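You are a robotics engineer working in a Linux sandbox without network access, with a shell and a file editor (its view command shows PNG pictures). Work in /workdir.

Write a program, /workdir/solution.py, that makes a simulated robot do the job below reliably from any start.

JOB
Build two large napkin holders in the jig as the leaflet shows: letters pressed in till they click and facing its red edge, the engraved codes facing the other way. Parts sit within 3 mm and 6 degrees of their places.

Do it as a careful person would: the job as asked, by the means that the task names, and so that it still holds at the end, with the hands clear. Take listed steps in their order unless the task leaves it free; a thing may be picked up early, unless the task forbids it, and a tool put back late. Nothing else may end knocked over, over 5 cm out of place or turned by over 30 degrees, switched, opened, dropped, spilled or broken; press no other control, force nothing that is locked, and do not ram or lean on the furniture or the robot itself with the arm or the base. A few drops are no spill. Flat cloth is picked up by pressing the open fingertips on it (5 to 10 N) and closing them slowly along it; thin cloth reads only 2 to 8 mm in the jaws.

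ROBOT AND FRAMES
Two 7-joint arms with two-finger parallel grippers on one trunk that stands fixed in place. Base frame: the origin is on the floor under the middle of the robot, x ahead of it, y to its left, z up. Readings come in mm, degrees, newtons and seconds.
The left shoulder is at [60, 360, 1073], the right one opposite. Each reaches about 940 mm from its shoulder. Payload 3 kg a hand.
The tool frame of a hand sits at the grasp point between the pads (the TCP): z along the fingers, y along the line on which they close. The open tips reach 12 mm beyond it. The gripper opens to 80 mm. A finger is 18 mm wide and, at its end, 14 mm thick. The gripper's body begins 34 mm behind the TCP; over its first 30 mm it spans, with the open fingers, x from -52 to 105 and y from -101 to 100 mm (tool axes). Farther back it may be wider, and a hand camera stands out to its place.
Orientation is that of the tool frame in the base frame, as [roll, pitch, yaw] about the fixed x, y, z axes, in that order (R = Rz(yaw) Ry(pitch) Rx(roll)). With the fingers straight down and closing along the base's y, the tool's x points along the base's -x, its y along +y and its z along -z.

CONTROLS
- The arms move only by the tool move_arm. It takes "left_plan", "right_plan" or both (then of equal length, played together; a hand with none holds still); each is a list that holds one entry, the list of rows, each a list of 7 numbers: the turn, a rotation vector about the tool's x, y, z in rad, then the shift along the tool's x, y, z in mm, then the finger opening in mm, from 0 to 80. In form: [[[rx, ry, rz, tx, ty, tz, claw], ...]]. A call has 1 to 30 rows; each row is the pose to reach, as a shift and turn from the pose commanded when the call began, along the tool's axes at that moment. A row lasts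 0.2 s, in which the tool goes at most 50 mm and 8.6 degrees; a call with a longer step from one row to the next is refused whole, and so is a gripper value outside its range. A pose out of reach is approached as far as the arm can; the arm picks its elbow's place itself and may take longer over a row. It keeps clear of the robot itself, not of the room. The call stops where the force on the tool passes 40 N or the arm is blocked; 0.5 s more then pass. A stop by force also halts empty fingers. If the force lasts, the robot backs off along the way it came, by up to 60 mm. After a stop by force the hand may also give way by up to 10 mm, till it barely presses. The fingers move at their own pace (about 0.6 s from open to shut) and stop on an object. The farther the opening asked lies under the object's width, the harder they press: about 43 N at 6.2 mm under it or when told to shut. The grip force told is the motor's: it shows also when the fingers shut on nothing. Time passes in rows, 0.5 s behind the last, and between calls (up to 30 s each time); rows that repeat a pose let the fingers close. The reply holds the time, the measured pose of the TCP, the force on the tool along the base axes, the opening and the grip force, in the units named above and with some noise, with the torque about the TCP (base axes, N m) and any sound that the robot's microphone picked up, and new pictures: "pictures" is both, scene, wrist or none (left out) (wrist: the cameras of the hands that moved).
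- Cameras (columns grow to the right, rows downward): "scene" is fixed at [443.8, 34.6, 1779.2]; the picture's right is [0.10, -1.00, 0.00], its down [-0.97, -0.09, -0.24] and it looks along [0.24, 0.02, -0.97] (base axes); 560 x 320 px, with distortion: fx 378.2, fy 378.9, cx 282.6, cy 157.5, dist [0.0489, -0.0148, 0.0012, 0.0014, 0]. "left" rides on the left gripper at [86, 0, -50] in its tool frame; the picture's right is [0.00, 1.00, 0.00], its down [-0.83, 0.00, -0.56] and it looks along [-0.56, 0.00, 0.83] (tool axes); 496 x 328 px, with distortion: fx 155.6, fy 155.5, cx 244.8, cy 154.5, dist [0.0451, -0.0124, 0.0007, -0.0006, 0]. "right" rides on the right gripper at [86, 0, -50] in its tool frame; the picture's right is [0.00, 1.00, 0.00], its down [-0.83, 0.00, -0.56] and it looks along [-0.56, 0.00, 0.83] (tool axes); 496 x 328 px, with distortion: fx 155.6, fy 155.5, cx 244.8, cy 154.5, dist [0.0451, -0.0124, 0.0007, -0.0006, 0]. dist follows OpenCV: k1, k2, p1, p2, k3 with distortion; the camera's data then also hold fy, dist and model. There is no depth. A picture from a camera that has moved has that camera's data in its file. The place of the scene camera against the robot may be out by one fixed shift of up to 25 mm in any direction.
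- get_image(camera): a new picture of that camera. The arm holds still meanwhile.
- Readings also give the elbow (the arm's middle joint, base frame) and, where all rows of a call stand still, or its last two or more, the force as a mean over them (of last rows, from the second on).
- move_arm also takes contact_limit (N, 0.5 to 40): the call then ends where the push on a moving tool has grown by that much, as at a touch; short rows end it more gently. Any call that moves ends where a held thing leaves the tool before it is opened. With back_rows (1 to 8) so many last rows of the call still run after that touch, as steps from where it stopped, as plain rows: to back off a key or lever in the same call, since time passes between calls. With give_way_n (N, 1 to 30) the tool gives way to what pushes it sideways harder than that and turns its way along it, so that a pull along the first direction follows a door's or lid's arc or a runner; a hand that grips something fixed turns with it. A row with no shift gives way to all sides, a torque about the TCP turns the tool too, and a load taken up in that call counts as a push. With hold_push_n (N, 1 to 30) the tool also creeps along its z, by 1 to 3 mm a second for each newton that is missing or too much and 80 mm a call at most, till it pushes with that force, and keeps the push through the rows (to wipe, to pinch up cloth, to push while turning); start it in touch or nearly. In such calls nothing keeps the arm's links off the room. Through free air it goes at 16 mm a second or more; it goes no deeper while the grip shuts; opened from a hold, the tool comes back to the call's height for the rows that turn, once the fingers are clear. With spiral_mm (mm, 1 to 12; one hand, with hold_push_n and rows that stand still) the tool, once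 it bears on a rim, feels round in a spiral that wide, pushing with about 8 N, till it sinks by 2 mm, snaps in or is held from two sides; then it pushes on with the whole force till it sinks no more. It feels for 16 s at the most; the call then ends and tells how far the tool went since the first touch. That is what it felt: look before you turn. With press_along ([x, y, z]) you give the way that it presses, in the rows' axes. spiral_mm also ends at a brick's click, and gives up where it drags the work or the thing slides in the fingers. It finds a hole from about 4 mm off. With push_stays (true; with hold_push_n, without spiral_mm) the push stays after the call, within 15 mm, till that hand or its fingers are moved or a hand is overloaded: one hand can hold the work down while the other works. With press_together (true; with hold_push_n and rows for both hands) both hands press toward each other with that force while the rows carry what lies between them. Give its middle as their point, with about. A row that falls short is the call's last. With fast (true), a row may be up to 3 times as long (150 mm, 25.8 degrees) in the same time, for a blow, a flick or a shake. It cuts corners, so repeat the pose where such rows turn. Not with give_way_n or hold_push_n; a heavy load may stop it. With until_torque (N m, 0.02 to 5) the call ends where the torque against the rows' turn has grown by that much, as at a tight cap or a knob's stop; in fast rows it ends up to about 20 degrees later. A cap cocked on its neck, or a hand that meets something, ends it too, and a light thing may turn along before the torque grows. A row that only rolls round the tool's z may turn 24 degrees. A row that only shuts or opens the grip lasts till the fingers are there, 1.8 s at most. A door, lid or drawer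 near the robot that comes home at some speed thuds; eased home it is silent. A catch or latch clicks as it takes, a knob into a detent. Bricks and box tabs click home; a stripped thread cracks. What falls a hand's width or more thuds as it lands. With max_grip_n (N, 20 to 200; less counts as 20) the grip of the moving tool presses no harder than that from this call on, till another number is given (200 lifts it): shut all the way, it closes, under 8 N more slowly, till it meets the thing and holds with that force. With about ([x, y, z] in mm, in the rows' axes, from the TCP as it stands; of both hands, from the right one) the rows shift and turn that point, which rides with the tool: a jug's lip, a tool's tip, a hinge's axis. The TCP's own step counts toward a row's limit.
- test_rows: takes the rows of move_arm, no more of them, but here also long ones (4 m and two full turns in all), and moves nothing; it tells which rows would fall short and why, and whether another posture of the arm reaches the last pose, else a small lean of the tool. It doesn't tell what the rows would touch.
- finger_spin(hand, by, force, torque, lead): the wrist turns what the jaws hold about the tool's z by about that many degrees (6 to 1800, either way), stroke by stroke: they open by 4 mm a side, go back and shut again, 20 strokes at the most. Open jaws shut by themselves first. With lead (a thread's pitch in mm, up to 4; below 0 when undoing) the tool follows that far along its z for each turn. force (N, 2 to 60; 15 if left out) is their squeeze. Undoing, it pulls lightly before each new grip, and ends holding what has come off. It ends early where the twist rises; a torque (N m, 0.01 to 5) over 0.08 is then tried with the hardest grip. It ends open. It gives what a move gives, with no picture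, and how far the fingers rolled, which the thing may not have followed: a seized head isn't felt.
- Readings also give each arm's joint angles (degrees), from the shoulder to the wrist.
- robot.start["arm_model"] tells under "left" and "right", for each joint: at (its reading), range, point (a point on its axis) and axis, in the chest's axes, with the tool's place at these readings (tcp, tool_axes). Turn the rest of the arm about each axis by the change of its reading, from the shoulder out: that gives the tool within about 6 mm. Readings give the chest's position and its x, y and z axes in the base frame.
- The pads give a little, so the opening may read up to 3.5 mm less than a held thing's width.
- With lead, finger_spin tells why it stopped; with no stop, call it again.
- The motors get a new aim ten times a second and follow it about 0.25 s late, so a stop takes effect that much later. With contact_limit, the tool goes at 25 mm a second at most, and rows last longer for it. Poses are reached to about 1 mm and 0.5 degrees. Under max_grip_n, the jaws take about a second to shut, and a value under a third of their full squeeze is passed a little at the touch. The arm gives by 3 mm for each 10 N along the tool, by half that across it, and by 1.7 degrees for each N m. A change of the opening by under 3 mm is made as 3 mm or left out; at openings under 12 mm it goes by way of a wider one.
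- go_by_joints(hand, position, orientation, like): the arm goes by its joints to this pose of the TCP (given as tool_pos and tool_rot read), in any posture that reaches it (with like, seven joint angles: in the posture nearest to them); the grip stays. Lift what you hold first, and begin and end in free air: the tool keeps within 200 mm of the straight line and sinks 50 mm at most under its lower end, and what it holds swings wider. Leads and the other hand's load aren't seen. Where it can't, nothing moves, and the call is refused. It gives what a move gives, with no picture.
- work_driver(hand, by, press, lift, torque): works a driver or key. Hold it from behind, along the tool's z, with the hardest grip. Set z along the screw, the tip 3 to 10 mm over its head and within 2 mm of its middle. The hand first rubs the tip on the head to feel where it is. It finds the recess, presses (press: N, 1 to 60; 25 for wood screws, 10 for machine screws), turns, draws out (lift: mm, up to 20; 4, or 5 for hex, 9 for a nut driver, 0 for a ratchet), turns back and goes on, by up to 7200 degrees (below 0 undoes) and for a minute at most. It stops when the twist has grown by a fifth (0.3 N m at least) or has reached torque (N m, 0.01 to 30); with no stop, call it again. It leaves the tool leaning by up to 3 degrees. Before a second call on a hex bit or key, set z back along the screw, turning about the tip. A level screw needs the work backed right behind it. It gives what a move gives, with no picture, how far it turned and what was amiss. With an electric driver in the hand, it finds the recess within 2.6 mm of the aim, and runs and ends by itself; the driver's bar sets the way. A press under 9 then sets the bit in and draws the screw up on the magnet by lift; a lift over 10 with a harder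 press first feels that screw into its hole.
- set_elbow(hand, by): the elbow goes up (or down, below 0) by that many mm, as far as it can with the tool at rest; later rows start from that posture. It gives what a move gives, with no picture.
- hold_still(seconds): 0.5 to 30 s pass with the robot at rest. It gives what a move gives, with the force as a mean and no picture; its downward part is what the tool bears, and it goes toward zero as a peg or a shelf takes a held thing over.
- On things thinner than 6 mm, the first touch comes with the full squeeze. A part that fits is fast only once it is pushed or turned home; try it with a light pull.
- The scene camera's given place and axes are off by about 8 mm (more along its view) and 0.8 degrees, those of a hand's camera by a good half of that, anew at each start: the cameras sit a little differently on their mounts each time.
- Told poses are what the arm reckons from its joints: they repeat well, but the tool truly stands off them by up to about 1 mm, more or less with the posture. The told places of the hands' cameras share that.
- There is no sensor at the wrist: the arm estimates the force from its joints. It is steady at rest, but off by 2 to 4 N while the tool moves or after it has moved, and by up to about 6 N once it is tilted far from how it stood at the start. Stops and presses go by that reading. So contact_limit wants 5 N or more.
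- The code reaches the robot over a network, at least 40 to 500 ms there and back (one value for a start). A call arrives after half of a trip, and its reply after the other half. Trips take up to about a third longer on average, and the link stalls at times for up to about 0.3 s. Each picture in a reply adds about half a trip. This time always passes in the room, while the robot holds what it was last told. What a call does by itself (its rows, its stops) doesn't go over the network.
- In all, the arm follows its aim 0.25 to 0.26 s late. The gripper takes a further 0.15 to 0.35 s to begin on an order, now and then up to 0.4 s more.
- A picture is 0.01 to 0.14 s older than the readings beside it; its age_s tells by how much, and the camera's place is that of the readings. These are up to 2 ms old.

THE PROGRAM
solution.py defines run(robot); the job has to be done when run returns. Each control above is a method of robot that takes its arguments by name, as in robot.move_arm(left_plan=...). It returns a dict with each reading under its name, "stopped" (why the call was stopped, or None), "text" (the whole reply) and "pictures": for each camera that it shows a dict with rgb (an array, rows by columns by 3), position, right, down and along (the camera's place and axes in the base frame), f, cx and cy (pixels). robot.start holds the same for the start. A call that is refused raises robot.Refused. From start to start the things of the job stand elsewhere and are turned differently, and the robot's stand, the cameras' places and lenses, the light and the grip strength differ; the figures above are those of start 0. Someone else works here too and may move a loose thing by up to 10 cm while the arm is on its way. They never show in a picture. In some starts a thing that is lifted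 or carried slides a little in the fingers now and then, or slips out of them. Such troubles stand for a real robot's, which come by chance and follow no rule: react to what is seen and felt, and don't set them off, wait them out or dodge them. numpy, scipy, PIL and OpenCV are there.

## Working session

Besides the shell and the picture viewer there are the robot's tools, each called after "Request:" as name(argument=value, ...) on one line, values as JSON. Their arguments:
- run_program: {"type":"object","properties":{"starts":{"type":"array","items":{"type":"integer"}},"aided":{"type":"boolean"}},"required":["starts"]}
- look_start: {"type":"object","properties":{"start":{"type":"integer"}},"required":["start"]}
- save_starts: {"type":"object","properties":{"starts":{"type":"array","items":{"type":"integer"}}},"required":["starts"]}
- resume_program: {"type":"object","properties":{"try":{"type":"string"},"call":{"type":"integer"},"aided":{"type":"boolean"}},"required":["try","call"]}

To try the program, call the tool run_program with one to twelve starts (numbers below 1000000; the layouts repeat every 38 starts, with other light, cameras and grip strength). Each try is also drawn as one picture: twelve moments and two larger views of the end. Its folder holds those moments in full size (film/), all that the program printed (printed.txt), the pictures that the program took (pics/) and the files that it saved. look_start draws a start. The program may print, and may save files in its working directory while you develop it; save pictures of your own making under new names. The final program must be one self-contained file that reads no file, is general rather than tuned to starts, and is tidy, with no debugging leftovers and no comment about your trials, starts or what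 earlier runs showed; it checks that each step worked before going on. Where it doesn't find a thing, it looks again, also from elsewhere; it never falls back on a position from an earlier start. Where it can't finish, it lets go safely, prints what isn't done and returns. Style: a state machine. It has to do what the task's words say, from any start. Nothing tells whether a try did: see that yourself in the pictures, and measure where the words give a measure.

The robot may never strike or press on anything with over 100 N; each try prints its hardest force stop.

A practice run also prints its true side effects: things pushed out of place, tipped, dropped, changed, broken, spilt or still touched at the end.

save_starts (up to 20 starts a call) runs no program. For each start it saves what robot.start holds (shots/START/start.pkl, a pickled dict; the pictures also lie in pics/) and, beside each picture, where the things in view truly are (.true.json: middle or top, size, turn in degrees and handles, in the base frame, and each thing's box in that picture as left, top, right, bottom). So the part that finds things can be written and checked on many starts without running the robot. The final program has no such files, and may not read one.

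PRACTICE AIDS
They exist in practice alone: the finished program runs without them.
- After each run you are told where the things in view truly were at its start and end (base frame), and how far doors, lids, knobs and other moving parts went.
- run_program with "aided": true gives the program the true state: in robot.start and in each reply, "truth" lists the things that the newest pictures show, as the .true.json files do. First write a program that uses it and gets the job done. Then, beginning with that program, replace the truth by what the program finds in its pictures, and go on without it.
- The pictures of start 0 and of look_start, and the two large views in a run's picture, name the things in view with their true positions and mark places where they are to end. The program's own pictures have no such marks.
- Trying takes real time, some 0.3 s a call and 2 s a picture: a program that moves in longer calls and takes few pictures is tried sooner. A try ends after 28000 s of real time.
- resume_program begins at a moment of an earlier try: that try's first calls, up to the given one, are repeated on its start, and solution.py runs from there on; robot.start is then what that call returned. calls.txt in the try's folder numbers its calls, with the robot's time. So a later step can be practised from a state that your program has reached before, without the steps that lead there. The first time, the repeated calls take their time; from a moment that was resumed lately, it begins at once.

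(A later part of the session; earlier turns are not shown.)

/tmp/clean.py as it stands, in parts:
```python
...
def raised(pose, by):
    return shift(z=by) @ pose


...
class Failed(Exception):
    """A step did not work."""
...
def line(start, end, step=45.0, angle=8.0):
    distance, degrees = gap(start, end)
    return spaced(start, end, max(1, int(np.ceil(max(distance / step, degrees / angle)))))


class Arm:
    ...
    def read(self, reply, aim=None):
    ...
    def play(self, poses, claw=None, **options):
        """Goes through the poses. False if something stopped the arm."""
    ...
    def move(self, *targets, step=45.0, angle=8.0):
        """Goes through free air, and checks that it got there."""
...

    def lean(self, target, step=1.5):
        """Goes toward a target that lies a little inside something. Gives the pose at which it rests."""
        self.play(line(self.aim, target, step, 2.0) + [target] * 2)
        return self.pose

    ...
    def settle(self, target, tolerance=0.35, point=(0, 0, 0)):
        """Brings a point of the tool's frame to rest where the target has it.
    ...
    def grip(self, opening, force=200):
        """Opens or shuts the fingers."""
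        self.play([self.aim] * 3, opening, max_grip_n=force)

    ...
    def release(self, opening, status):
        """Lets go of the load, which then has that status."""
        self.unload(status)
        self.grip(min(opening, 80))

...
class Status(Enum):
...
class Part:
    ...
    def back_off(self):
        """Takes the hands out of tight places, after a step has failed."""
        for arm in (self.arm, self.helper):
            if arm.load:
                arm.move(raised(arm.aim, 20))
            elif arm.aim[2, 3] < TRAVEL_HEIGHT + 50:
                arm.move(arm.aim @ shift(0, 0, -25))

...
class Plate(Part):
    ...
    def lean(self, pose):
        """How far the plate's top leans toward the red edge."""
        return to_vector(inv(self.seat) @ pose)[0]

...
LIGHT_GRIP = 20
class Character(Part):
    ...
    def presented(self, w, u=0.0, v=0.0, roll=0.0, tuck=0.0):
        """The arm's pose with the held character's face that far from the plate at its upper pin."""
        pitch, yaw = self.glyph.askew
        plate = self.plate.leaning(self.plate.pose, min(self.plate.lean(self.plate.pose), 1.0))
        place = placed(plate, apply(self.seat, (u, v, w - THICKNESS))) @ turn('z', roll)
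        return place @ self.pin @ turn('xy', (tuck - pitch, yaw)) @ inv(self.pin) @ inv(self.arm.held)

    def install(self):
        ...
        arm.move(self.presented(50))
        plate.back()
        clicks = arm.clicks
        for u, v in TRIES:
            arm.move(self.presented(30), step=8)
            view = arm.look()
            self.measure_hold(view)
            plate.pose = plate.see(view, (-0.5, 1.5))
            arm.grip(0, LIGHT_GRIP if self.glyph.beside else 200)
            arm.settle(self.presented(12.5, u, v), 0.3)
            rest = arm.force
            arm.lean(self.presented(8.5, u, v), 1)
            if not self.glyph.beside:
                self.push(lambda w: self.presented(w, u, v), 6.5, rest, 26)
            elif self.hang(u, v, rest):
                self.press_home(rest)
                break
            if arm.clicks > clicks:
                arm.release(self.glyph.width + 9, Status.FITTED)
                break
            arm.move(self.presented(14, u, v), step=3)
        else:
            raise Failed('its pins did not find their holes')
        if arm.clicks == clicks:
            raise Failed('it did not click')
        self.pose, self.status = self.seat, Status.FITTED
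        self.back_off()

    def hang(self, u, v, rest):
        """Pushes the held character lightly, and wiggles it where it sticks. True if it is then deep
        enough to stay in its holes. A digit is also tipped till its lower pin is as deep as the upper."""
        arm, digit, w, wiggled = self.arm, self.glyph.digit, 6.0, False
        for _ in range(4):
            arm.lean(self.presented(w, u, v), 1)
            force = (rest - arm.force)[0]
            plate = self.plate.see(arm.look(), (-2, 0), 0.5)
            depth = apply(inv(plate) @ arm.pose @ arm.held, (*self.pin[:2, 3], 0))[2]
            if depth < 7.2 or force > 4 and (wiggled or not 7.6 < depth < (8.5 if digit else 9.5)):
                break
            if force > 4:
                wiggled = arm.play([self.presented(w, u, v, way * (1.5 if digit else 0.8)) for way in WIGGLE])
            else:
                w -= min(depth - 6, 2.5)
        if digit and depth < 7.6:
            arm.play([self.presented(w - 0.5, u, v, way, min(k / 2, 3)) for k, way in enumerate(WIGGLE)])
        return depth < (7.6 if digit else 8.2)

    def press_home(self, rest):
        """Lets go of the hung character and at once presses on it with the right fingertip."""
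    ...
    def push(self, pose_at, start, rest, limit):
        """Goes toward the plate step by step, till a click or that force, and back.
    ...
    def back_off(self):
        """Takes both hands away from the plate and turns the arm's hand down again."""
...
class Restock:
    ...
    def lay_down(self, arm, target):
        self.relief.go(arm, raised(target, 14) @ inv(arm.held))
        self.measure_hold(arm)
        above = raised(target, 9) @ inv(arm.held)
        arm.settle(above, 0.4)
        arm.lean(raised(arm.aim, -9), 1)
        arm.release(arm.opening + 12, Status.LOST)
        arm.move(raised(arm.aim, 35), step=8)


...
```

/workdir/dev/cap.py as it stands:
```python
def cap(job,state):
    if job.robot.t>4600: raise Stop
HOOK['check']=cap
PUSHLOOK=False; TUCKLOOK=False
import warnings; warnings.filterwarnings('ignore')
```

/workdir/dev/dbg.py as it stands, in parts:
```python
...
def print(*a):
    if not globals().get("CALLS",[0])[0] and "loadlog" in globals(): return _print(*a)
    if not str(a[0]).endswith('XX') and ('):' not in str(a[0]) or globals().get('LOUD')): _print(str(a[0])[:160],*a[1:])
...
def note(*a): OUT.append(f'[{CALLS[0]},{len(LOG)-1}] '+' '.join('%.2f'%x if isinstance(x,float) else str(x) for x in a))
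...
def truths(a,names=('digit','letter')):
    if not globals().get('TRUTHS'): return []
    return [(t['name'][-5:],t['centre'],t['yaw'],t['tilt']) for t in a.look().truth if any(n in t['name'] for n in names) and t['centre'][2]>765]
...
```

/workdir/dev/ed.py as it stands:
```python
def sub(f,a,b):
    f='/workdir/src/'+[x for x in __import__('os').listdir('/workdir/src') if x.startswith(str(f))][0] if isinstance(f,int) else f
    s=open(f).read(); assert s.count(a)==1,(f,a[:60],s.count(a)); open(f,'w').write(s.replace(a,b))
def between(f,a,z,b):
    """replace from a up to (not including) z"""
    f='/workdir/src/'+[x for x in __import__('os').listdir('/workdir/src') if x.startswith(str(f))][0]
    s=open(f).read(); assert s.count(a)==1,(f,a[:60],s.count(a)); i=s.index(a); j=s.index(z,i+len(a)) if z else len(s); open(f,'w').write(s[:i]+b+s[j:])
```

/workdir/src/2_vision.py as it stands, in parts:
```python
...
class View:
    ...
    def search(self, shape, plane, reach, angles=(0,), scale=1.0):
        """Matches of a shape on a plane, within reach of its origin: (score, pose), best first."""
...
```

```bash
cd /workdir; p(){ awk -v k="$2" -v N=$3 'index($0,k){f=1} f&&n++<N' runs/$1/notes.txt | cut -c1-170 | grep -v "joints\|== "; echo; }; p 088_start87 FIND:left_first_8 44; p 088_start79 FIND:right_first_8 24; grep -n -B4 -A3 "its limit" runs/088_start84/notes.txt | cut -c1-200
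```

```text
[404,66] find left first 8 [ 1.07  1.    0.47  0.51 -0.03  0.2 ] 0.91 0
[406,66] touch -0.86 [1.3 0.4 5.9]
[416,66] grip [ 0.1  -0.    0.06  0.11 -0.06 -0.31]
[417,66] seize left first 8 17.70 19.25
[425,67] plate [ 0.34 -0.09  0.11  1.3  -0.19 -0.41] 10 0.69
[430,68] plate [ 0.33  0.02 -0.09  1.07  0.75  0.49] 9 0.81
[432,69] plate [ 0.99  0.03 -0.12  1.08  0.7   1.04] 9 0.76
[435,70] in hand [-0.  -0.2  0.   0.4] 0.90 17.70
[435,70] plate [ 0.36  0.01 -0.07  0.71  0.67  0.63] 9 0.79
[440,70] before 0 0.20 []
[451,70] push 2 4 8 10 10 14 16 19 23 28 w -7.00   bent 2.0
[455,71] in hand [-0.   0.  -0.   2.2] 0.89 18.00
[455,71] FAILED INSTALL left first 8 it has slid in the fingers
[460,71] end []
[474,72] in hand [ 0.18 -0.31  3.6   1.84 -4.28  1.32] 0.42
[476,72] laid 0.20 [1.6 1.8 0.6]
[502,75] examine left first 8 [ 0.48 -0.4  -0.18  0.21  0.13 -0.02] 1.16 3
[516,77] find left first 8 [-0.25  0.29  0.23  0.17 -0.18 -0.1 ] 0.96 0
[518,77] touch -0.34 [0.1 2.4 5.4]
[523,77] grip [-0.   -0.    0.03 -0.11  0.31 -0.2 ]
[524,77] seize left first 8 18.00 19.25

[888,118] find right first 8 [-0.91  0.36  0.04  0.33  0.06 -0.17] 0.94 0
[890,118] touch -0.44 [-2.5  1.9  7.1]
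[895,118] grip [ 0.1  -0.09 -0.04 -0.23  0.17 -0.11]
[896,118] seize right first 8 17.80 19.25
[904,119] plate [ 0.52  0.18  0.18 -0.42 -0.11  0.47] 10 0.75
[909,120] plate [ 0.27  0.19  0.19 -0.57  0.46  0.83] 9 0.82
[911,121] plate [ 0.61  0.19  0.2  -0.61  0.45  1.17] 9 0.77
[914,122] in hand [-0.   1.  -0.  -0.4] 0.92 17.80
[914,122] plate [1.21 0.29 0.14 0.01 0.2  1.63] 9 0.74
[916,122] before 0 0.20 []
[926,122] push 3 6 9 14 14 17 19 23 27 w -5.50   bent 1.9
[930,123] in hand [-0.   1.2  0.  -0.6] 0.90 17.10
[930,123] plate [ 1.01 -0.01  0.14  0.78  0.27  1.98] 9 0.76
[932,123] before 0 -1.00 []

210-[794,102] above [ 0.01 -0.1  -0.08 -0.33  0.02  0.4 ]
211-[795,102] beside [ 0.13 -0.28 -0.64] [-2.3 -2.4 -2.1]
212-[796,102] seize left 5 26.80 27.68
213-[802,103] in hand [-0.75 -4.51  1.23  1.54 -0.02  1.55] 0.93
214:[805,103]   ! move_arm stopped in row 11 (left hand): the force on the tool passed its limit at 40 N (the readings are from after the stop); the commanded pose is now the measured one
215-[805,103] laid 2.97 [-1.7 -1.3 -3. ]
216-[807,103] == SEARCH:left_5++++ 1536
217-[810,103] joints left [  41.   -1.  -26.  129.   -0.   52. -119.] 1.9
```

```bash
cd /workdir; for r in 084 085 086 087 088; do python3 dev/sum1.py $r all; done > /tmp/all.txt; python3 - <<'E'
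import re,collections
C=collections.Counter(); ex=collections.defaultdict(list)
for l in open('/tmp/all.txt'):
    m=re.match(r'  (left|right)_(first_8|5|last_8|K|N): (.*)',l)
    if not m or '|' not in m[3]: continue
    first=m[3].split('|')[1]; ok=bool(re.search(r'P\d+c',first)); fin=bool(re.search(r'P\d+c',m[3]))
    k='first' if ok else 'later' if fin else 'failed'
    C[m[2],k]+=1
    if k=='failed' or (k=='later' and m[2] in('first_8','K')): ex[m[2]].append(m[3][:150])
for k in sorted(C): print(k,C[k],end='; ')
for k in ex:
    print('\n'+k); print('\n'.join('   '+x for x in ex[k]))
E
```

```text
('5', 'failed') 5; ('5', 'first') 60; ('5', 'later') 6; ('K', 'failed') 2; ('K', 'first') 68; ('N', 'failed') 2; ('N', 'first') 63; ('N', 'later') 5; ('first_8', 'failed') 7; ('first_8', 'first') 67; ('last_8', 'failed') 1; ('last_8', 'first') 65; 
5
   |86(0.0,0.2) 5N 8.5 |88(0.0,-1.0) 7N 9.9 |90(0.0,1.4) 7N 9.4 |92(0.0,-2.2) 9N 9.3 |94(0.0,2.6) 6N 9.8 |96(0.0,-3.4) 7N 9.7 |98(1.2,0.2) 5N 8.4 2N 7.9 
   |81(0.0,0.2) 7N 9.6 !lost <83 INST slip left hand>
   |116(0.0,0.2) 3N 7.1 P21- P22- P27- <117 INST it did not click>
   |161(0.0,0.2) 7N 10.0 |163(0.0,-1.0) 5N 8.8 !lost <165 INST slip right hand>
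   |75(0.0,0.2) 7N 8.9 |77(0.0,-1.0) 4N 8.0 2N 7.3 4N 7.2 P24- P26- P28- <80 INST it did not click>

K
   |168(0.0,0.2) P28- P805.2]- <170 INST it has slid in the fingers> !lost <171 RECO slip left hand>
   |88(0.0,0.2) P27- !lost <88 INST slip left hand> !lost <88 RECO the left arm was stopped (stopped in row 4 (left>

last_8
   |165(0.0,0.2) 7N 8.7 |167(0.0,-1.0) 7N 9.7 |169(0.0,1.4) 4N 8.9 |171(0.0,-2.2) 8N 10.0 <173 INST it has slid in the fingers> L1.0

N
   |199(0.0,0.2) 2N 8.4 6N 8.7 7N 8.9 |203(0.0,-1.0) 7N 11.3 |205(0.0,1.4) 1N 8.3 4N 8.7 6N 8.7 8N 8.9 |210(0.0,-2.2) 5N 11.3 |212(0.0,2.6) 6N 11.6 |214(
   |321(0.0,0.2) 7N 10.5 <323 INST it has slid in the fingers> L-0.2

first_8
   |101(0.0,0.2) P30- <102 INST it has slid in the fingers> L4.3
   |102(0.0,0.2) P28- <103 INST it has slid in the fingers> L2.7
   |76(0.0,0.2) P28- <77 INST it has slid in the fingers> L0.3
   |87(0.0,0.2) P29- |88(0.0,-1.0) P28- <89 INST it has slid in the fingers> L0.9
   |122(0.0,0.2) P27- |123(0.0,-1.0) P27- <124 INST it has slid in the fingers> !lost <124 RECO slip right hand>
   |70(0.0,0.2) P28- <71 INST it has slid in the fingers> L0.2
   |162(0.0,0.2) P29- <163 INST it has slid in the fingers> L0.1
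```

```bash
cd /workdir; cat > /tmp/e5.py <<'E'
exec(open('/workdir/dev/ed.py').read())
between(6,"            arm.grip(0, LIGHT_GRIP if self.glyph.beside else 200)","        arm, digit, w, wiggled","""            arm.settle(self.presented(12.5, u, v), 0.3)
            note('before', u, v, truths(arm)[-1:])
            rest = arm.force
            arm.lean(self.presented(8.5, u, v), 1)
            if self.probe(u, v, rest):
                break
            arm.move(self.presented(14, u, v), step=3)
        else:
            raise Failed('its pins did not find their holes')
        if self.glyph.beside:
            self.press_home(rest)
        else:
            arm.grip(0)
            self.push(lambda w: self.presented(w, u, v), 5, rest, 26)
        if arm.clicks == clicks:
            raise Failed('it did not click')
        if arm.load:
            arm.release(self.glyph.width + 9, Status.FITTED)
        self.pose, self.status = self.seat, Status.FITTED
        self.back_off()

    def probe(self, u, v, rest):
        \"\"\"Pushes the held character lightly, and wiggles it where it sticks. True if it is then deep enough to
        stay in its holes. A digit that is to hang there is also tipped till its lower pin is as deep as the upper.\"\"\"
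""")
sub(6,"        if digit and depth < 7.6:","        if digit and self.glyph.beside and depth < 7.6:")
sub(3,"""    def lean(self, target, step=1.5):""","""    def lean(self, target, step=1.5, **options):""")
sub(3,"self.play(line(self.aim, target, step, 2.0) + [target] * 2)","self.play(line(self.aim, target, step, 2.0) + [target] * 2, **options)")
sub(7,"arm.lean(raised(arm.aim, -9), 1)","arm.lean(raised(arm.aim, -9), 1, contact_limit=20)")
E
python3 /tmp/e5.py; sed -n '/    def install(self):/,/    def press_home/p' src/6_chars.py; python3 dev/final.py /tmp/clean.py | tail -1; dev/mk.sh dev/cap.py; rm -rf src_089; cp -r src src_089
```

```text
    def install(self):
        """Takes the held character to the plate and presses it in till it clicks."""
        arm, plate = self.arm, self.plate
        arm.swing(self.turning_place(), up=True)
        arm.move(self.presented(70))
        plate.pose = plate.see(arm.look())
        arm.move(self.presented(50))
        plate.back()
        clicks = arm.clicks
        for u, v in TRIES:
            arm.move(self.presented(30), step=8)
            view = arm.look()
            self.measure_hold(view)
            plate.pose = plate.see(view, (-0.5, 1.5))
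            arm.settle(self.presented(12.5, u, v), 0.3)
            note('before', u, v, truths(arm)[-1:])
            rest = arm.force
            arm.lean(self.presented(8.5, u, v), 1)
            if self.probe(u, v, rest):
                break
            arm.move(self.presented(14, u, v), step=3)
        else:
            raise Failed('its pins did not find their holes')
        if self.glyph.beside:
            self.press_home(rest)
        else:
            arm.grip(0)
            self.push(lambda w: self.presented(w, u, v), 5, rest, 26)
        if arm.clicks == clicks:
            raise Failed('it did not click')
        if arm.load:
            arm.release(self.glyph.width + 9, Status.FITTED)
        self.pose, self.status = self.seat, Status.FITTED
        self.back_off()

    def probe(self, u, v, rest):
        """Pushes the held character lightly, and wiggles it where it sticks. True if it is then deep enough to
        stay in its holes. A digit that is to hang there is also tipped till its lower pin is as deep as the upper."""
        arm, digit, w, wiggled = self.arm, self.glyph.digit, 6.0, False
        for _ in range(4):
            arm.lean(self.presented(w, u, v), 1)
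            force = (rest - arm.force)[0]
            plate = self.plate.see(arm.look(), (-2, 0), 0.5)
            depth = apply(inv(plate) @ arm.pose @ arm.held, (*self.pin[:2, 3], 0))[2]
            note('hang', w, 'force', force, 'kin', apply(inv(self.plate.pose) @ arm.pose @ arm.held, (*self.pin[:2, 3], 0))[2], 'depth', depth)
            if depth < 7.2 or force > 4 and (wiggled or not 7.6 < depth < (8.5 if digit else 9.5)):
                break
            if force > 4:
                wiggled = arm.play([self.presented(w, u, v, way * (1.5 if digit else 0.8)) for way in WIGGLE])
            else:
                w -= min(depth - 6, 2.5)
        if digit and self.glyph.beside and depth < 7.6:
            arm.play([self.presented(w - 0.5, u, v, way, min(k / 2, 3)) for k, way in enumerate(WIGGLE)])
            if globals().get('TUCKLOOK'): note('tuck', (rest - arm.force)[0], arm.look().idx)
        return depth < (7.6 if digit else 8.2)

    def press_home(self, rest):
undefined: set() lines 2388 longest 161
ok
```

Request:
run_program(starts=[117,119,125,126,127,135,140,145,155,157,163,164], aided=true)

```text
start 117: the program ran to its end; ended at 2095 s after 1198 calls; force stops 0; side effects: none; picture: runs/089_start117/film.png
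truly, at the start (base frame, mm): large slotted foot middle [605.0, 370.0, 758.0], turned -90.0 degrees; large engraved plate middle [695.0, 370.0, 804.0], turned -90.0 degrees; large drilled plate middle [828.0, 370.0, 797.0], turned -90.0 degrees; large slotted foot middle [605.0, -260.0, 758.0], turned -90.0 degrees; large engraved plate middle [695.0, -260.0, 804.0], turned -90.0 degrees; large drilled plate middle [827.0, -260.0, 797.0], turned -90.0 degrees; large letter k middle [676.0, 196.0, 755.0], turned -90.0 degrees; large letter n middle [676.0, 124.0, 755.0], turned -90.0 degrees; large digit eight middle [608.0, 160.0, 755.0], turned -90.0 degrees; large digit five middle [608.0, 212.0, 755.0], turned -90.0 degrees; large digit eight middle [608.0, 108.0, 755.0], turned -90.0 degrees; large letter k middle [676.0, -86.0, 755.0], turned -90.0 degrees; large letter n middle [676.0, -14.0, 755.0], turned -90.0 degrees; large digit eight middle [608.0, 2.0, 755.0], turned -90.0 degrees; large digit five middle [608.0, -102.0, 755.0], turned -90.0 degrees; large digit eight middle [608.0, -50.0, 755.0], turned -90.0 degrees
truly, at the end (base frame, mm): large slotted foot middle [805.0, 149.0, 753.0], turned -90.0 degrees; large engraved plate middle [827.0, 149.0, 806.0], turned 90.0 degrees; large drilled plate middle [783.0, -41.0, 805.0], turned -89.0 degrees; large slotted foot middle [805.0, -41.0, 753.0], turned -90.0 degrees; large engraved plate middle [827.0, -40.0, 806.0], turned 91.0 degrees; large drilled plate middle [783.0, 150.0, 805.0], turned -91.0 degrees; large letter k middle [779.0, 170.0, 830.0], turned -91.0 degrees; large letter n middle [779.0, 131.0, 830.0], turned -91.0 degrees; large letter k middle [779.0, -20.0, 830.0],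 turned -89.0 degrees; large letter n middle [780.0, -60.0, 830.0], turned -89.0 degrees; large digit eight middle [780.0, -63.0, 785.0], turned -89.0 degrees; large digit five middle [779.0, -40.0, 785.0], turned -89.0 degrees; large digit eight middle [779.0, -18.0, 785.0], turned -89.0 degrees
Both napkin holders are built.

start 119: the program ran to its end; ended at 1922 s after 1092 calls; force stops 0; side effects: none; picture: runs/089_start119/film.png
truly, at the start (base frame, mm): large slotted foot middle [505.0, 420.0, 758.0], turned -90.0 degrees; large engraved plate middle [595.0, 420.0, 804.0], turned -90.0 degrees; large drilled plate middle [728.0, 420.0, 797.0], turned -90.0 degrees; large slotted foot middle [505.0, -210.0, 758.0], turned -90.0 degrees; large engraved plate middle [595.0, -210.0, 804.0], turned -90.0 degrees; large drilled plate middle [728.0, -210.0, 797.0], turned -90.0 degrees; large letter k middle [576.0, 246.0, 755.0], turned -90.0 degrees; large letter n middle [576.0, 174.0, 755.0], turned -90.0 degrees; large digit eight middle [508.0, 210.0, 755.0], turned -90.0 degrees; large digit five middle [508.0, 262.0, 755.0], turned -90.0 degrees; large digit eight middle [508.0, 158.0, 755.0], turned -90.0 degrees; large letter k middle [576.0, -36.0, 755.0], turned -90.0 degrees; large letter n middle [576.0, 36.0, 755.0], turned -90.0 degrees; large digit eight middle [508.0, 52.0, 755.0], turned -90.0 degrees; large digit five middle [508.0, -52.0, 755.0], turned -90.0 degrees; large digit eight middle [508.0, 0.0, 755.0], turned -90.0 degrees
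truly, at the end (base frame, mm): large slotted foot middle [705.0, 200.0, 753.0], turned -90.0 degrees; large engraved plate middle [727.0, 200.0, 806.0], turned 89.0 degrees; large drilled plate middle [683.0, 9.0, 805.0], turned -90.0 degrees; large slotted foot middle [705.0, 10.0, 753.0], turned -90.0 degrees; large engraved plate middle [727.0, 9.0, 806.0], turned 90.0 degrees; large drilled plate middle [683.0, 201.0, 805.0], turned -91.0 degrees; large letter k middle [680.0, 222.0, 830.0], turned -91.0 degrees; large letter n middle [679.0, 182.0, 830.0], turned -91.0 degrees; large digit eight middle [680.0, 224.0, 785.0], turned -91.0 degrees; large digit five middle [679.0, 202.0, 785.0], turned -91.0 degrees; large digit eight middle [679.0, 179.0, 785.0], turned -91.0 degrees; large letter k middle [679.0, 30.0, 830.0], turned -90.0 degrees; large letter n middle [680.0, -10.0, 830.0], turned -90.0 degrees; large digit eight middle [680.0, -13.0, 785.0], turned -90.0 degrees; large digit five middle [679.0, 10.0, 785.0], turned -90.0 degrees; large digit eight middle [679.0, 32.0, 785.0], turned -90.0 degrees
Both napkin holders are built.

start 125: the program ran to its end; ended at 2059 s after 1091 calls; force stops 0; side effects: none; picture: runs/089_start125/film.png
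truly, at the start (base frame, mm): large slotted foot middle [605.0, 220.0, 758.0], turned -90.0 degrees; large engraved plate middle [695.0, 220.0, 804.0], turned -90.0 degrees; large drilled plate middle [828.0, 220.0, 797.0], turned -90.0 degrees; large slotted foot middle [605.0, -410.0, 758.0], turned -90.0 degrees; large engraved plate middle [695.0, -410.0, 804.0], turned -90.0 degrees; large drilled plate middle [828.0, -410.0, 797.0], turned -90.0 degrees; large letter k middle [676.0, 46.0, 755.0], turned -90.0 degrees; large letter n middle [676.0, -26.0, 755.0], turned -90.0 degrees; large digit eight middle [608.0, 10.0, 755.0], turned -90.0 degrees; large digit five middle [608.0, 62.0, 755.0], turned -90.0 degrees; large digit eight middle [608.0, -42.0, 755.0], turned -90.0 degrees; large letter k middle [676.0, -236.0, 755.0], turned -90.0 degrees; large letter n middle [676.0, -164.0, 755.0], turned -90.0 degrees; large digit eight middle [608.0, -148.0, 755.0], turned -90.0 degrees; large digit five middle [608.0, -252.0, 755.0], turned -90.0 degrees; large digit eight middle [608.0, -200.0, 755.0], turned -90.0 degrees
truly, at the end (base frame, mm): large slotted foot middle [805.0, 0.0, 753.0], turned -90.0 degrees; large engraved plate middle [827.0, 0.0, 806.0], turned 89.0 degrees; large drilled plate middle [783.0, -190.0, 805.0], turned -90.0 degrees; large slotted foot middle [805.0, -190.0, 753.0], turned -90.0 degrees; large engraved plate middle [828.0, -190.0, 806.0], turned 90.0 degrees; large drilled plate middle [783.0, 1.0, 805.0], turned -91.0 degrees; large letter k middle [780.0, 21.0, 830.0], turned -91.0 degrees; large letter n middle [779.0, -18.0, 830.0], turned -91.0 degrees; large letter k middle [779.0, -170.0, 830.0],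 turned -90.0 degrees; large letter n middle [780.0, -210.0, 830.0], turned -90.0 degrees
Both napkin holders are built.

start 126: the program ran to its end; ended at 2110 s after 1111 calls; force stops 0; side effects: none; picture: runs/089_start126/film.png
truly, at the start (base frame, mm): large slotted foot middle [605.0, 420.0, 758.0], turned -90.0 degrees; large engraved plate middle [695.0, 420.0, 804.0], turned -90.0 degrees; large drilled plate middle [828.0, 420.0, 797.0], turned -90.0 degrees; large slotted foot middle [605.0, -210.0, 758.0], turned -90.0 degrees; large engraved plate middle [695.0, -210.0, 804.0], turned -90.0 degrees; large drilled plate middle [828.0, -210.0, 797.0], turned -90.0 degrees; large letter k middle [676.0, 246.0, 755.0], turned -90.0 degrees; large letter n middle [676.0, 174.0, 755.0], turned -90.0 degrees; large digit eight middle [608.0, 210.0, 755.0], turned -90.0 degrees; large digit five middle [608.0, 262.0, 755.0], turned -90.0 degrees; large digit eight middle [608.0, 158.0, 755.0], turned -90.0 degrees; large letter k middle [676.0, -36.0, 755.0], turned -90.0 degrees; large letter n middle [676.0, 36.0, 755.0], turned -90.0 degrees; large digit eight middle [608.0, 52.0, 755.0], turned -90.0 degrees; large digit five middle [608.0, -52.0, 755.0], turned -90.0 degrees; large digit eight middle [608.0, 0.0, 755.0], turned -90.0 degrees
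truly, at the end (base frame, mm): large slotted foot middle [805.0, 200.0, 753.0], turned -90.0 degrees; large engraved plate middle [827.0, 199.0, 806.0], turned 89.0 degrees; large drilled plate middle [783.0, 10.0, 805.0], turned -89.0 degrees; large slotted foot middle [805.0, 10.0, 753.0], turned -90.0 degrees; large engraved plate middle [827.0, 11.0, 806.0], turned 91.0 degrees; large drilled plate middle [783.0, 200.0, 805.0], turned -91.0 degrees; large letter k middle [780.0, 221.0, 830.0], turned -91.0 degrees; large letter n middle [779.0, 181.0, 830.0], turned -91.0 degrees; large digit eight middle [780.0, 223.0, 785.0], turned -91.0 degrees; large digit five middle [779.0, 201.0, 785.0], turned -91.0 degrees; large digit eight middle [779.0, 178.0, 785.0], turned -91.0 degrees; large letter k middle [779.0, 30.0, 830.0], turned -89.0 degrees; large letter n middle [780.0, -9.0, 830.0], turned -89.0 degrees; large digit eight middle [780.0, -12.0, 785.0], turned -89.0 degrees; large digit five middle [779.0, 10.0, 785.0], turned -89.0 degrees; large digit eight middle [779.0, 33.0, 785.0], turned -89.0 degrees
Both napkin holders are built.

start 127: the program ran to its end; ended at 2988 s after 1519 calls; force stops 0; side effects: none; picture: runs/089_start127/film.png
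truly, at the start (base frame, mm): large slotted foot middle [605.0, 220.0, 758.0], turned -90.0 degrees; large engraved plate middle [695.0, 220.0, 804.0], turned -90.0 degrees; large drilled plate middle [828.0, 220.0, 797.0], turned -90.0 degrees; large slotted foot middle [605.0, -410.0, 758.0], turned -90.0 degrees; large engraved plate middle [695.0, -410.0, 804.0], turned -90.0 degrees; large drilled plate middle [827.0, -410.0, 797.0], turned -90.0 degrees; large letter k middle [676.0, 46.0, 755.0], turned -90.0 degrees; large letter n middle [676.0, -26.0, 755.0], turned -90.0 degrees; large digit eight middle [608.0, 10.0, 755.0], turned -90.0 degrees; large digit five middle [608.0, 62.0, 755.0], turned -90.0 degrees; large digit eight middle [608.0, -42.0, 755.0], turned -90.0 degrees; large letter k middle [676.0, -236.0, 755.0], turned -90.0 degrees; large letter n middle [676.0, -164.0, 755.0], turned -90.0 degrees; large digit eight middle [608.0, -148.0, 755.0], turned -90.0 degrees; large digit five middle [608.0, -252.0, 755.0], turned -90.0 degrees; large digit eight middle [608.0, -200.0, 755.0], turned -90.0 degrees
truly, at the end (base frame, mm): large slotted foot middle [805.0, 0.0, 753.0], turned -90.0 degrees; large engraved plate middle [827.0, 0.0, 806.0], turned 89.0 degrees; large drilled plate middle [783.0, -191.0, 805.0], turned -90.0 degrees; large slotted foot middle [805.0, -190.0, 753.0], turned -90.0 degrees; large engraved plate middle [827.0, -190.0, 806.0], turned 91.0 degrees; large drilled plate middle [783.0, 1.0, 805.0], turned -91.0 degrees; large letter k middle [780.0, 21.0, 830.0], turned -91.0 degrees; large letter n middle [779.0, -19.0, 830.0], turned 89.0 degrees; large digit eight middle [780.0, 24.0, 785.0],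 turned -91.0 degrees; large digit eight middle [779.0, -21.0, 785.0], turned -91.0 degrees; large letter k middle [779.0, -170.0, 830.0], turned -90.0 degrees; large letter n middle [780.0, -210.0, 830.0], turned -90.0 degrees; large digit eight middle [780.0, -213.0, 785.0], turned -90.0 degrees; large digit five middle [779.0, -190.0, 785.0], turned -90.0 degrees; large digit eight middle [779.0, -168.0, 785.0], turned -90.0 degrees
Both napkin holders are built.

start 135: the program ran to its end; ended at 2412 s after 1183 calls; force stops 0; side effects: none; picture: runs/089_start135/film.png
truly, at the start (base frame, mm): large slotted foot middle [555.0, 270.0, 758.0], turned -90.0 degrees; large engraved plate middle [645.0, 270.0, 804.0], turned -90.0 degrees; large drilled plate middle [778.0, 270.0, 797.0], turned -90.0 degrees; large slotted foot middle [555.0, -360.0, 758.0], turned -90.0 degrees; large engraved plate middle [645.0, -360.0, 804.0], turned -90.0 degrees; large drilled plate middle [777.0, -360.0, 797.0], turned -90.0 degrees; large letter k middle [626.0, 96.0, 755.0], turned -90.0 degrees; large letter n middle [626.0, 24.0, 755.0], turned -90.0 degrees; large digit eight middle [558.0, 60.0, 755.0], turned -90.0 degrees; large digit five middle [558.0, 112.0, 755.0], turned -90.0 degrees; large digit eight middle [558.0, 8.0, 755.0], turned -90.0 degrees; large letter k middle [626.0, -186.0, 755.0], turned -90.0 degrees; large letter n middle [626.0, -114.0, 755.0], turned -90.0 degrees; large digit eight middle [558.0, -98.0, 755.0], turned -90.0 degrees; large digit five middle [558.0, -202.0, 755.0], turned -90.0 degrees; large digit eight middle [558.0, -150.0, 755.0], turned -90.0 degrees
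truly, at the end (base frame, mm): large slotted foot middle [755.0, 50.0, 753.0], turned -90.0 degrees; large engraved plate middle [777.0, 50.0, 806.0], turned 89.0 degrees; large drilled plate middle [733.0, -140.0, 805.0], turned -89.0 degrees; large slotted foot middle [755.0, -140.0, 753.0], turned -90.0 degrees; large engraved plate middle [777.0, -139.0, 806.0], turned 91.0 degrees; large drilled plate middle [733.0, 51.0, 805.0], turned -91.0 degrees; large letter k middle [730.0, 71.0, 830.0], turned -91.0 degrees; large letter n middle [729.0, 32.0, 830.0], turned -91.0 degrees; large digit eight middle [730.0, 74.0, 785.0], turned -91.0 degrees; large digit five middle [729.0, 52.0, 785.0], turned -91.0 degrees; large digit eight middle [729.0, 29.0, 785.0], turned -91.0 degrees; large letter k middle [729.0, -120.0, 830.0], turned -89.0 degrees; large letter n middle [730.0, -159.0, 830.0], turned -89.0 degrees; large digit eight middle [730.0, -162.0, 785.0], turned -89.0 degrees; large digit five middle [729.0, -140.0, 785.0], turned -89.0 degrees; large digit eight middle [729.0, -117.0, 785.0], turned -89.0 degrees
Both napkin holders are built.

start 140: the program ran to its end; ended at 3662 s after 1921 calls; force stops 0; side effects: none; picture: runs/089_start140/film.png
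truly, at the start (base frame, mm): large slotted foot middle [605.0, 220.0, 758.0], turned -90.0 degrees; large engraved plate middle [695.0, 220.0, 804.0], turned -90.0 degrees; large drilled plate middle [828.0, 220.0, 797.0], turned -90.0 degrees; large slotted foot middle [605.0, -410.0, 758.0], turned -90.0 degrees; large engraved plate middle [695.0, -410.0, 804.0], turned -90.0 degrees; large drilled plate middle [827.0, -410.0, 797.0], turned -90.0 degrees; large letter k middle [676.0, 46.0, 755.0], turned -90.0 degrees; large letter n middle [676.0, -26.0, 755.0], turned -90.0 degrees; large digit eight middle [608.0, 10.0, 755.0], turned -90.0 degrees; large digit five middle [608.0, 62.0, 755.0], turned -90.0 degrees; large digit eight middle [608.0, -42.0, 755.0], turned -90.0 degrees; large letter k middle [676.0, -236.0, 755.0], turned -90.0 degrees; large letter n middle [676.0, -164.0, 755.0], turned -90.0 degrees; large digit eight middle [608.0, -148.0, 755.0], turned -90.0 degrees; large digit five middle [608.0, -252.0, 755.0], turned -90.0 degrees; large digit eight middle [608.0, -200.0, 755.0], turned -90.0 degrees
truly, at the end (base frame, mm): large slotted foot middle [805.0, -1.0, 753.0], turned -90.0 degrees; large engraved plate middle [827.0, -1.0, 806.0], turned 90.0 degrees; large drilled plate middle [783.0, -191.0, 805.0], turned -89.0 degrees; large slotted foot middle [805.0, -191.0, 753.0], turned -90.0 degrees; large engraved plate middle [827.0, -190.0, 806.0], turned 90.0 degrees; large drilled plate middle [783.0, 0.0, 805.0], turned -91.0 degrees; large letter k middle [780.0, 21.0, 830.0], turned -91.0 degrees; large letter n middle [779.0, -19.0, 830.0], turned -91.0 degrees; large digit eight middle [780.0, 23.0, 785.0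], turned -91.0 degrees; large digit five middle [779.0, 1.0, 785.0], turned -91.0 degrees; large digit eight middle [779.0, -22.0, 785.0], turned -91.0 degrees; large letter k middle [779.0, -170.0, 830.0], turned -89.0 degrees; large letter n middle [780.0, -210.0, 830.0], turned -89.0 degrees; large digit eight middle [780.0, -213.0, 785.0], turned -89.0 degrees; large digit five middle [779.0, -190.0, 785.0], turned -89.0 degrees; large digit eight middle [779.0, -168.0, 785.0], turned -89.0 degrees
Both napkin holders are built.

start 145: the program ran to its end; ended at 2255 s after 1090 calls; force stops 0; side effects: none; picture: runs/089_start145/film.png
truly, at the start (base frame, mm): large slotted foot middle [555.0, 370.0, 758.0], turned -90.0 degrees; large engraved plate middle [645.0, 370.0, 804.0], turned -90.0 degrees; large drilled plate middle [778.0, 370.0, 797.0], turned -90.0 degrees; large slotted foot middle [555.0, -260.0, 758.0], turned -90.0 degrees; large engraved plate middle [645.0, -260.0, 804.0], turned -90.0 degrees; large drilled plate middle [777.0, -260.0, 797.0], turned -90.0 degrees; large letter k middle [626.0, 196.0, 755.0], turned -90.0 degrees; large letter n middle [626.0, 124.0, 755.0], turned -90.0 degrees; large digit eight middle [558.0, 160.0, 755.0], turned -90.0 degrees; large digit five middle [558.0, 212.0, 755.0], turned -90.0 degrees; large digit eight middle [558.0, 108.0, 755.0], turned -90.0 degrees; large letter k middle [626.0, -86.0, 755.0], turned -90.0 degrees; large letter n middle [626.0, -14.0, 755.0], turned -90.0 degrees; large digit eight middle [558.0, 2.0, 755.0], turned -90.0 degrees; large digit five middle [558.0, -102.0, 755.0], turned -90.0 degrees; large digit eight middle [558.0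, -50.0, 755.0], turned -90.0 degrees
truly, at the end (base frame, mm): large slotted foot middle [755.0, 150.0, 753.0], turned -90.0 degrees; large engraved plate middle [777.0, 150.0, 806.0], turned 89.0 degrees; large drilled plate middle [733.0, -41.0, 805.0], turned -90.0 degrees; large slotted foot middle [755.0, -41.0, 753.0], turned -90.0 degrees; large engraved plate middle [778.0, -41.0, 806.0], turned 90.0 degrees; large drilled plate middle [733.0, 151.0, 805.0], turned -91.0 degrees; large letter k middle [730.0, 171.0, 830.0], turned -91.0 degrees; large letter n middle [729.0, 132.0, 830.0], turned -91.0 degrees; large digit eight middle [730.0, 174.0, 785.0], turned -91.0 degrees; large digit five middle [729.0, 151.0, 785.0], turned -91.0 degrees; large digit eight middle [729.0, 129.0, 785.0], turned -91.0 degrees; large letter k middle [730.0, -20.0, 830.0], turned -90.0 degrees; large letter n middle [730.0, -60.0, 830.0], turned -90.0 degrees; large digit eight middle [730.0, -63.0, 785.0], turned -90.0 degrees; large digit five middle [730.0, -40.0, 785.0], turned -90.0 degrees; large digit eight middle [730.0, -18.0, 785.0], turned -90.0 degrees
Both napkin holders are built.

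start 155: the program ran to its end; ended at 2352 s after 1108 calls; force stops 0; side effects: none; picture: runs/089_start155/film.png
truly, at the start (base frame, mm): large slotted foot middle [605.0, 370.0, 758.0], turned -90.0 degrees; large engraved plate middle [695.0, 370.0, 804.0], turned -90.0 degrees; large drilled plate middle [828.0, 370.0, 797.0], turned -90.0 degrees; large slotted foot middle [605.0, -260.0, 758.0], turned -90.0 degrees; large engraved plate middle [695.0, -260.0, 804.0], turned -90.0 degrees; large drilled plate middle [827.0, -260.0, 797.0], turned -90.0 degrees; large letter k middle [676.0, 196.0, 755.0], turned -90.0 degrees; large letter n middle [676.0, 124.0, 755.0], turned -90.0 degrees; large digit eight middle [608.0, 160.0, 755.0], turned -90.0 degrees; large digit five middle [608.0, 212.0, 755.0], turned -90.0 degrees; large digit eight middle [608.0, 108.0, 755.0], turned -90.0 degrees; large letter k middle [676.0, -86.0, 755.0], turned -90.0 degrees; large letter n middle [676.0, -14.0, 755.0], turned -90.0 degrees; large digit eight middle [608.0, 2.0, 755.0], turned -90.0 degrees; large digit five middle [608.0, -102.0, 755.0], turned -90.0 degrees; large digit eight middle [608.0, -50.0, 755.0], turned -90.0 degrees
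truly, at the end (base frame, mm): large slotted foot middle [805.0, 150.0, 753.0], turned -90.0 degrees; large engraved plate middle [827.0, 150.0, 806.0], turned 89.0 degrees; large drilled plate middle [783.0, -40.0, 805.0], turned -90.0 degrees; large slotted foot middle [805.0, -40.0, 753.0], turned -90.0 degrees; large engraved plate middle [828.0, -39.0, 806.0], turned 90.0 degrees; large drilled plate middle [783.0, 151.0, 805.0], turned -91.0 degrees; large letter k middle [780.0, 171.0, 830.0], turned -91.0 degrees; large letter n middle [779.0, 132.0, 830.0], turned -91.0 degrees; large digit eight middle [780.0, 174.0, 785.0], turned -91.0 degrees; large digit five middle [779.0, 151.0, 785.0], turned -91.0 degrees; large digit eight middle [779.0, 129.0, 785.0], turned -91.0 degrees; large letter k middle [779.0, -20.0, 830.0], turned -90.0 degrees; large letter n middle [780.0, -59.0, 830.0], turned -90.0 degrees; large digit eight middle [780.0, -62.0, 785.0], turned -90.0 degrees; large digit five middle [779.0, -39.0, 785.0], turned -90.0 degrees; large digit eight middle [779.0, -17.0, 785.0], turned -90.0 degrees
Both napkin holders are built.

start 157: the program ran to its end; ended at 2953 s after 1664 calls; force stops 1, the hardest at 40 N; side effects: none; picture: runs/089_start157/film.png
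truly, at the start (base frame, mm): large slotted foot middle [505.0, 420.0, 758.0], turned -90.0 degrees; large engraved plate middle [595.0, 420.0, 804.0], turned -90.0 degrees; large drilled plate middle [728.0, 420.0, 797.0], turned -90.0 degrees; large slotted foot middle [505.0, -210.0, 758.0], turned -90.0 degrees; large engraved plate middle [595.0, -210.0, 804.0], turned -90.0 degrees; large drilled plate middle [728.0, -210.0, 797.0], turned -90.0 degrees; large letter k middle [576.0, 246.0, 755.0], turned -90.0 degrees; large letter n middle [576.0, 174.0, 755.0], turned -90.0 degrees; large digit eight middle [508.0, 210.0, 755.0], turned -90.0 degrees; large digit five middle [508.0, 262.0, 755.0], turned -90.0 degrees; large digit eight middle [508.0, 158.0, 755.0], turned -90.0 degrees; large letter k middle [576.0, -36.0, 755.0], turned -90.0 degrees; large letter n middle [576.0, 36.0, 755.0], turned -90.0 degrees; large digit eight middle [508.0, 52.0, 755.0], turned -90.0 degrees; large digit five middle [508.0, -52.0, 755.0], turned -90.0 degrees; large digit eight middle [508.0, 0.0, 755.0], turned -90.0 degrees
truly, at the end (base frame, mm): large slotted foot middle [705.0, 200.0, 753.0], turned -90.0 degrees; large engraved plate middle [727.0, 200.0, 806.0], turned 90.0 degrees; large drilled plate middle [683.0, 10.0, 805.0], turned -89.0 degrees; large slotted foot middle [705.0, 10.0, 753.0], turned -90.0 degrees; large engraved plate middle [727.0, 11.0, 806.0], turned 90.0 degrees; large drilled plate middle [683.0, 201.0, 805.0], turned -91.0 degrees; large letter k middle [680.0, 221.0, 830.0], turned -91.0 degrees; large letter n middle [679.0, 182.0, 830.0], turned -91.0 degrees; large digit eight middle [680.0, 224.0, 785.0], turned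 -91.0 degrees; large digit five middle [679.0, 201.0, 785.0], turned -91.0 degrees; large digit eight middle [679.0, 179.0, 785.0], turned -91.0 degrees; large letter k middle [679.0, 31.0, 830.0], turned -89.0 degrees; large letter n middle [679.0, -9.0, 830.0], turned -89.0 degrees; large digit eight middle [679.0, -12.0, 785.0], turned -89.0 degrees; large digit five middle [679.0, 11.0, 785.0], turned -89.0 degrees; large digit eight middle [679.0, 33.0, 785.0], turned -89.0 degrees
Both napkin holders are built.

start 163: the program ran to its end; ended at 2544 s after 1256 calls; force stops 0; side effects: none; picture: runs/089_start163/film.png
truly, at the start (base frame, mm): large slotted foot middle [605.0, 220.0, 758.0], turned -90.0 degrees; large engraved plate middle [695.0, 220.0, 804.0], turned -90.0 degrees; large drilled plate middle [828.0, 220.0, 797.0], turned -90.0 degrees; large slotted foot middle [605.0, -410.0, 758.0], turned -90.0 degrees; large engraved plate middle [695.0, -410.0, 804.0], turned -90.0 degrees; large drilled plate middle [827.0, -410.0, 797.0], turned -90.0 degrees; large letter k middle [676.0, 46.0, 755.0], turned -90.0 degrees; large letter n middle [676.0, -26.0, 755.0], turned -90.0 degrees; large digit eight middle [608.0, 10.0, 755.0], turned -90.0 degrees; large digit five middle [608.0, 62.0, 755.0], turned -90.0 degrees; large digit eight middle [608.0, -42.0, 755.0], turned -90.0 degrees; large letter k middle [676.0, -236.0, 755.0], turned -90.0 degrees; large letter n middle [676.0, -164.0, 755.0], turned -90.0 degrees; large digit eight middle [608.0, -148.0, 755.0], turned -90.0 degrees; large digit five middle [608.0, -252.0, 755.0], turned -90.0 degrees; large digit eight middle [608.0, -200.0, 755.0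], turned -90.0 degrees
truly, at the end (base frame, mm): large slotted foot middle [805.0, 0.0, 753.0], turned -90.0 degrees; large engraved plate middle [827.0, 0.0, 806.0], turned 90.0 degrees; large drilled plate middle [783.0, -190.0, 805.0], turned -89.0 degrees; large slotted foot middle [805.0, -190.0, 753.0], turned -90.0 degrees; large engraved plate middle [827.0, -189.0, 806.0], turned 90.0 degrees; large drilled plate middle [783.0, 1.0, 805.0], turned -91.0 degrees; large letter k middle [779.0, 21.0, 830.0], turned -91.0 degrees; large letter n middle [779.0, -18.0, 830.0], turned -91.0 degrees; large digit eight middle [780.0, 24.0, 785.0], turned -91.0 degrees; large digit eight middle [779.0, -21.0, 785.0], turned -91.0 degrees; large letter k middle [779.0, -170.0, 830.0], turned -89.0 degrees; large letter n middle [780.0, -209.0, 830.0], turned -89.0 degrees; large digit eight middle [780.0, -212.0, 785.0], turned -89.0 degrees; large digit five middle [779.0, -189.0, 785.0], turned -89.0 degrees; large digit eight middle [779.0, -167.0, 785.0], turned -89.0 degrees
Both napkin holders are built.

start 164: the program ran to its end; ended at 2178 s after 1093 calls; force stops 0; side effects: none; picture: runs/089_start164/film.png
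truly, at the start (base frame, mm): large slotted foot middle [605.0, 420.0, 758.0], turned -90.0 degrees; large engraved plate middle [695.0, 420.0, 804.0], turned -90.0 degrees; large drilled plate middle [828.0, 420.0, 797.0], turned -90.0 degrees; large slotted foot middle [605.0, -210.0, 758.0], turned -90.0 degrees; large engraved plate middle [695.0, -210.0, 804.0], turned -90.0 degrees; large drilled plate middle [827.0, -210.0, 797.0], turned -90.0 degrees; large letter k middle [676.0, 246.0, 755.0], turned -90.0 degrees; large letter n middle [676.0, 174.0, 755.0], turned -90.0 degrees; large digit eight middle [608.0, 210.0, 755.0], turned -90.0 degrees; large digit five middle [608.0, 262.0, 755.0], turned -90.0 degrees; large digit eight middle [608.0, 158.0, 755.0], turned -90.0 degrees; large letter k middle [676.0, -36.0, 755.0], turned -90.0 degrees; large letter n middle [676.0, 36.0, 755.0], turned -90.0 degrees; large digit eight middle [608.0, 52.0, 755.0], turned -90.0 degrees; large digit five middle [608.0, -52.0, 755.0], turned -90.0 degrees; large digit eight middle [608.0, 0.0, 755.0], turned -90.0 degrees
truly, at the end (base frame, mm): large slotted foot middle [805.0, 200.0, 753.0], turned -90.0 degrees; large engraved plate middle [827.0, 200.0, 806.0], turned 89.0 degrees; large drilled plate middle [783.0, 9.0, 805.0], turned -89.0 degrees; large slotted foot middle [805.0, 10.0, 753.0], turned -90.0 degrees; large engraved plate middle [827.0, 10.0, 806.0], turned 91.0 degrees; large drilled plate middle [783.0, 201.0, 805.0], turned -91.0 degrees; large letter k middle [780.0, 221.0, 830.0], turned -91.0 degrees; large letter n middle [779.0, 182.0, 830.0], turned -91.0 degrees; large letter k middle [779.0, 30.0, 830.0], turned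 -89.0 degrees; large letter n middle [780.0, -10.0, 830.0], turned -89.0 degrees
Both napkin holders are built.
```

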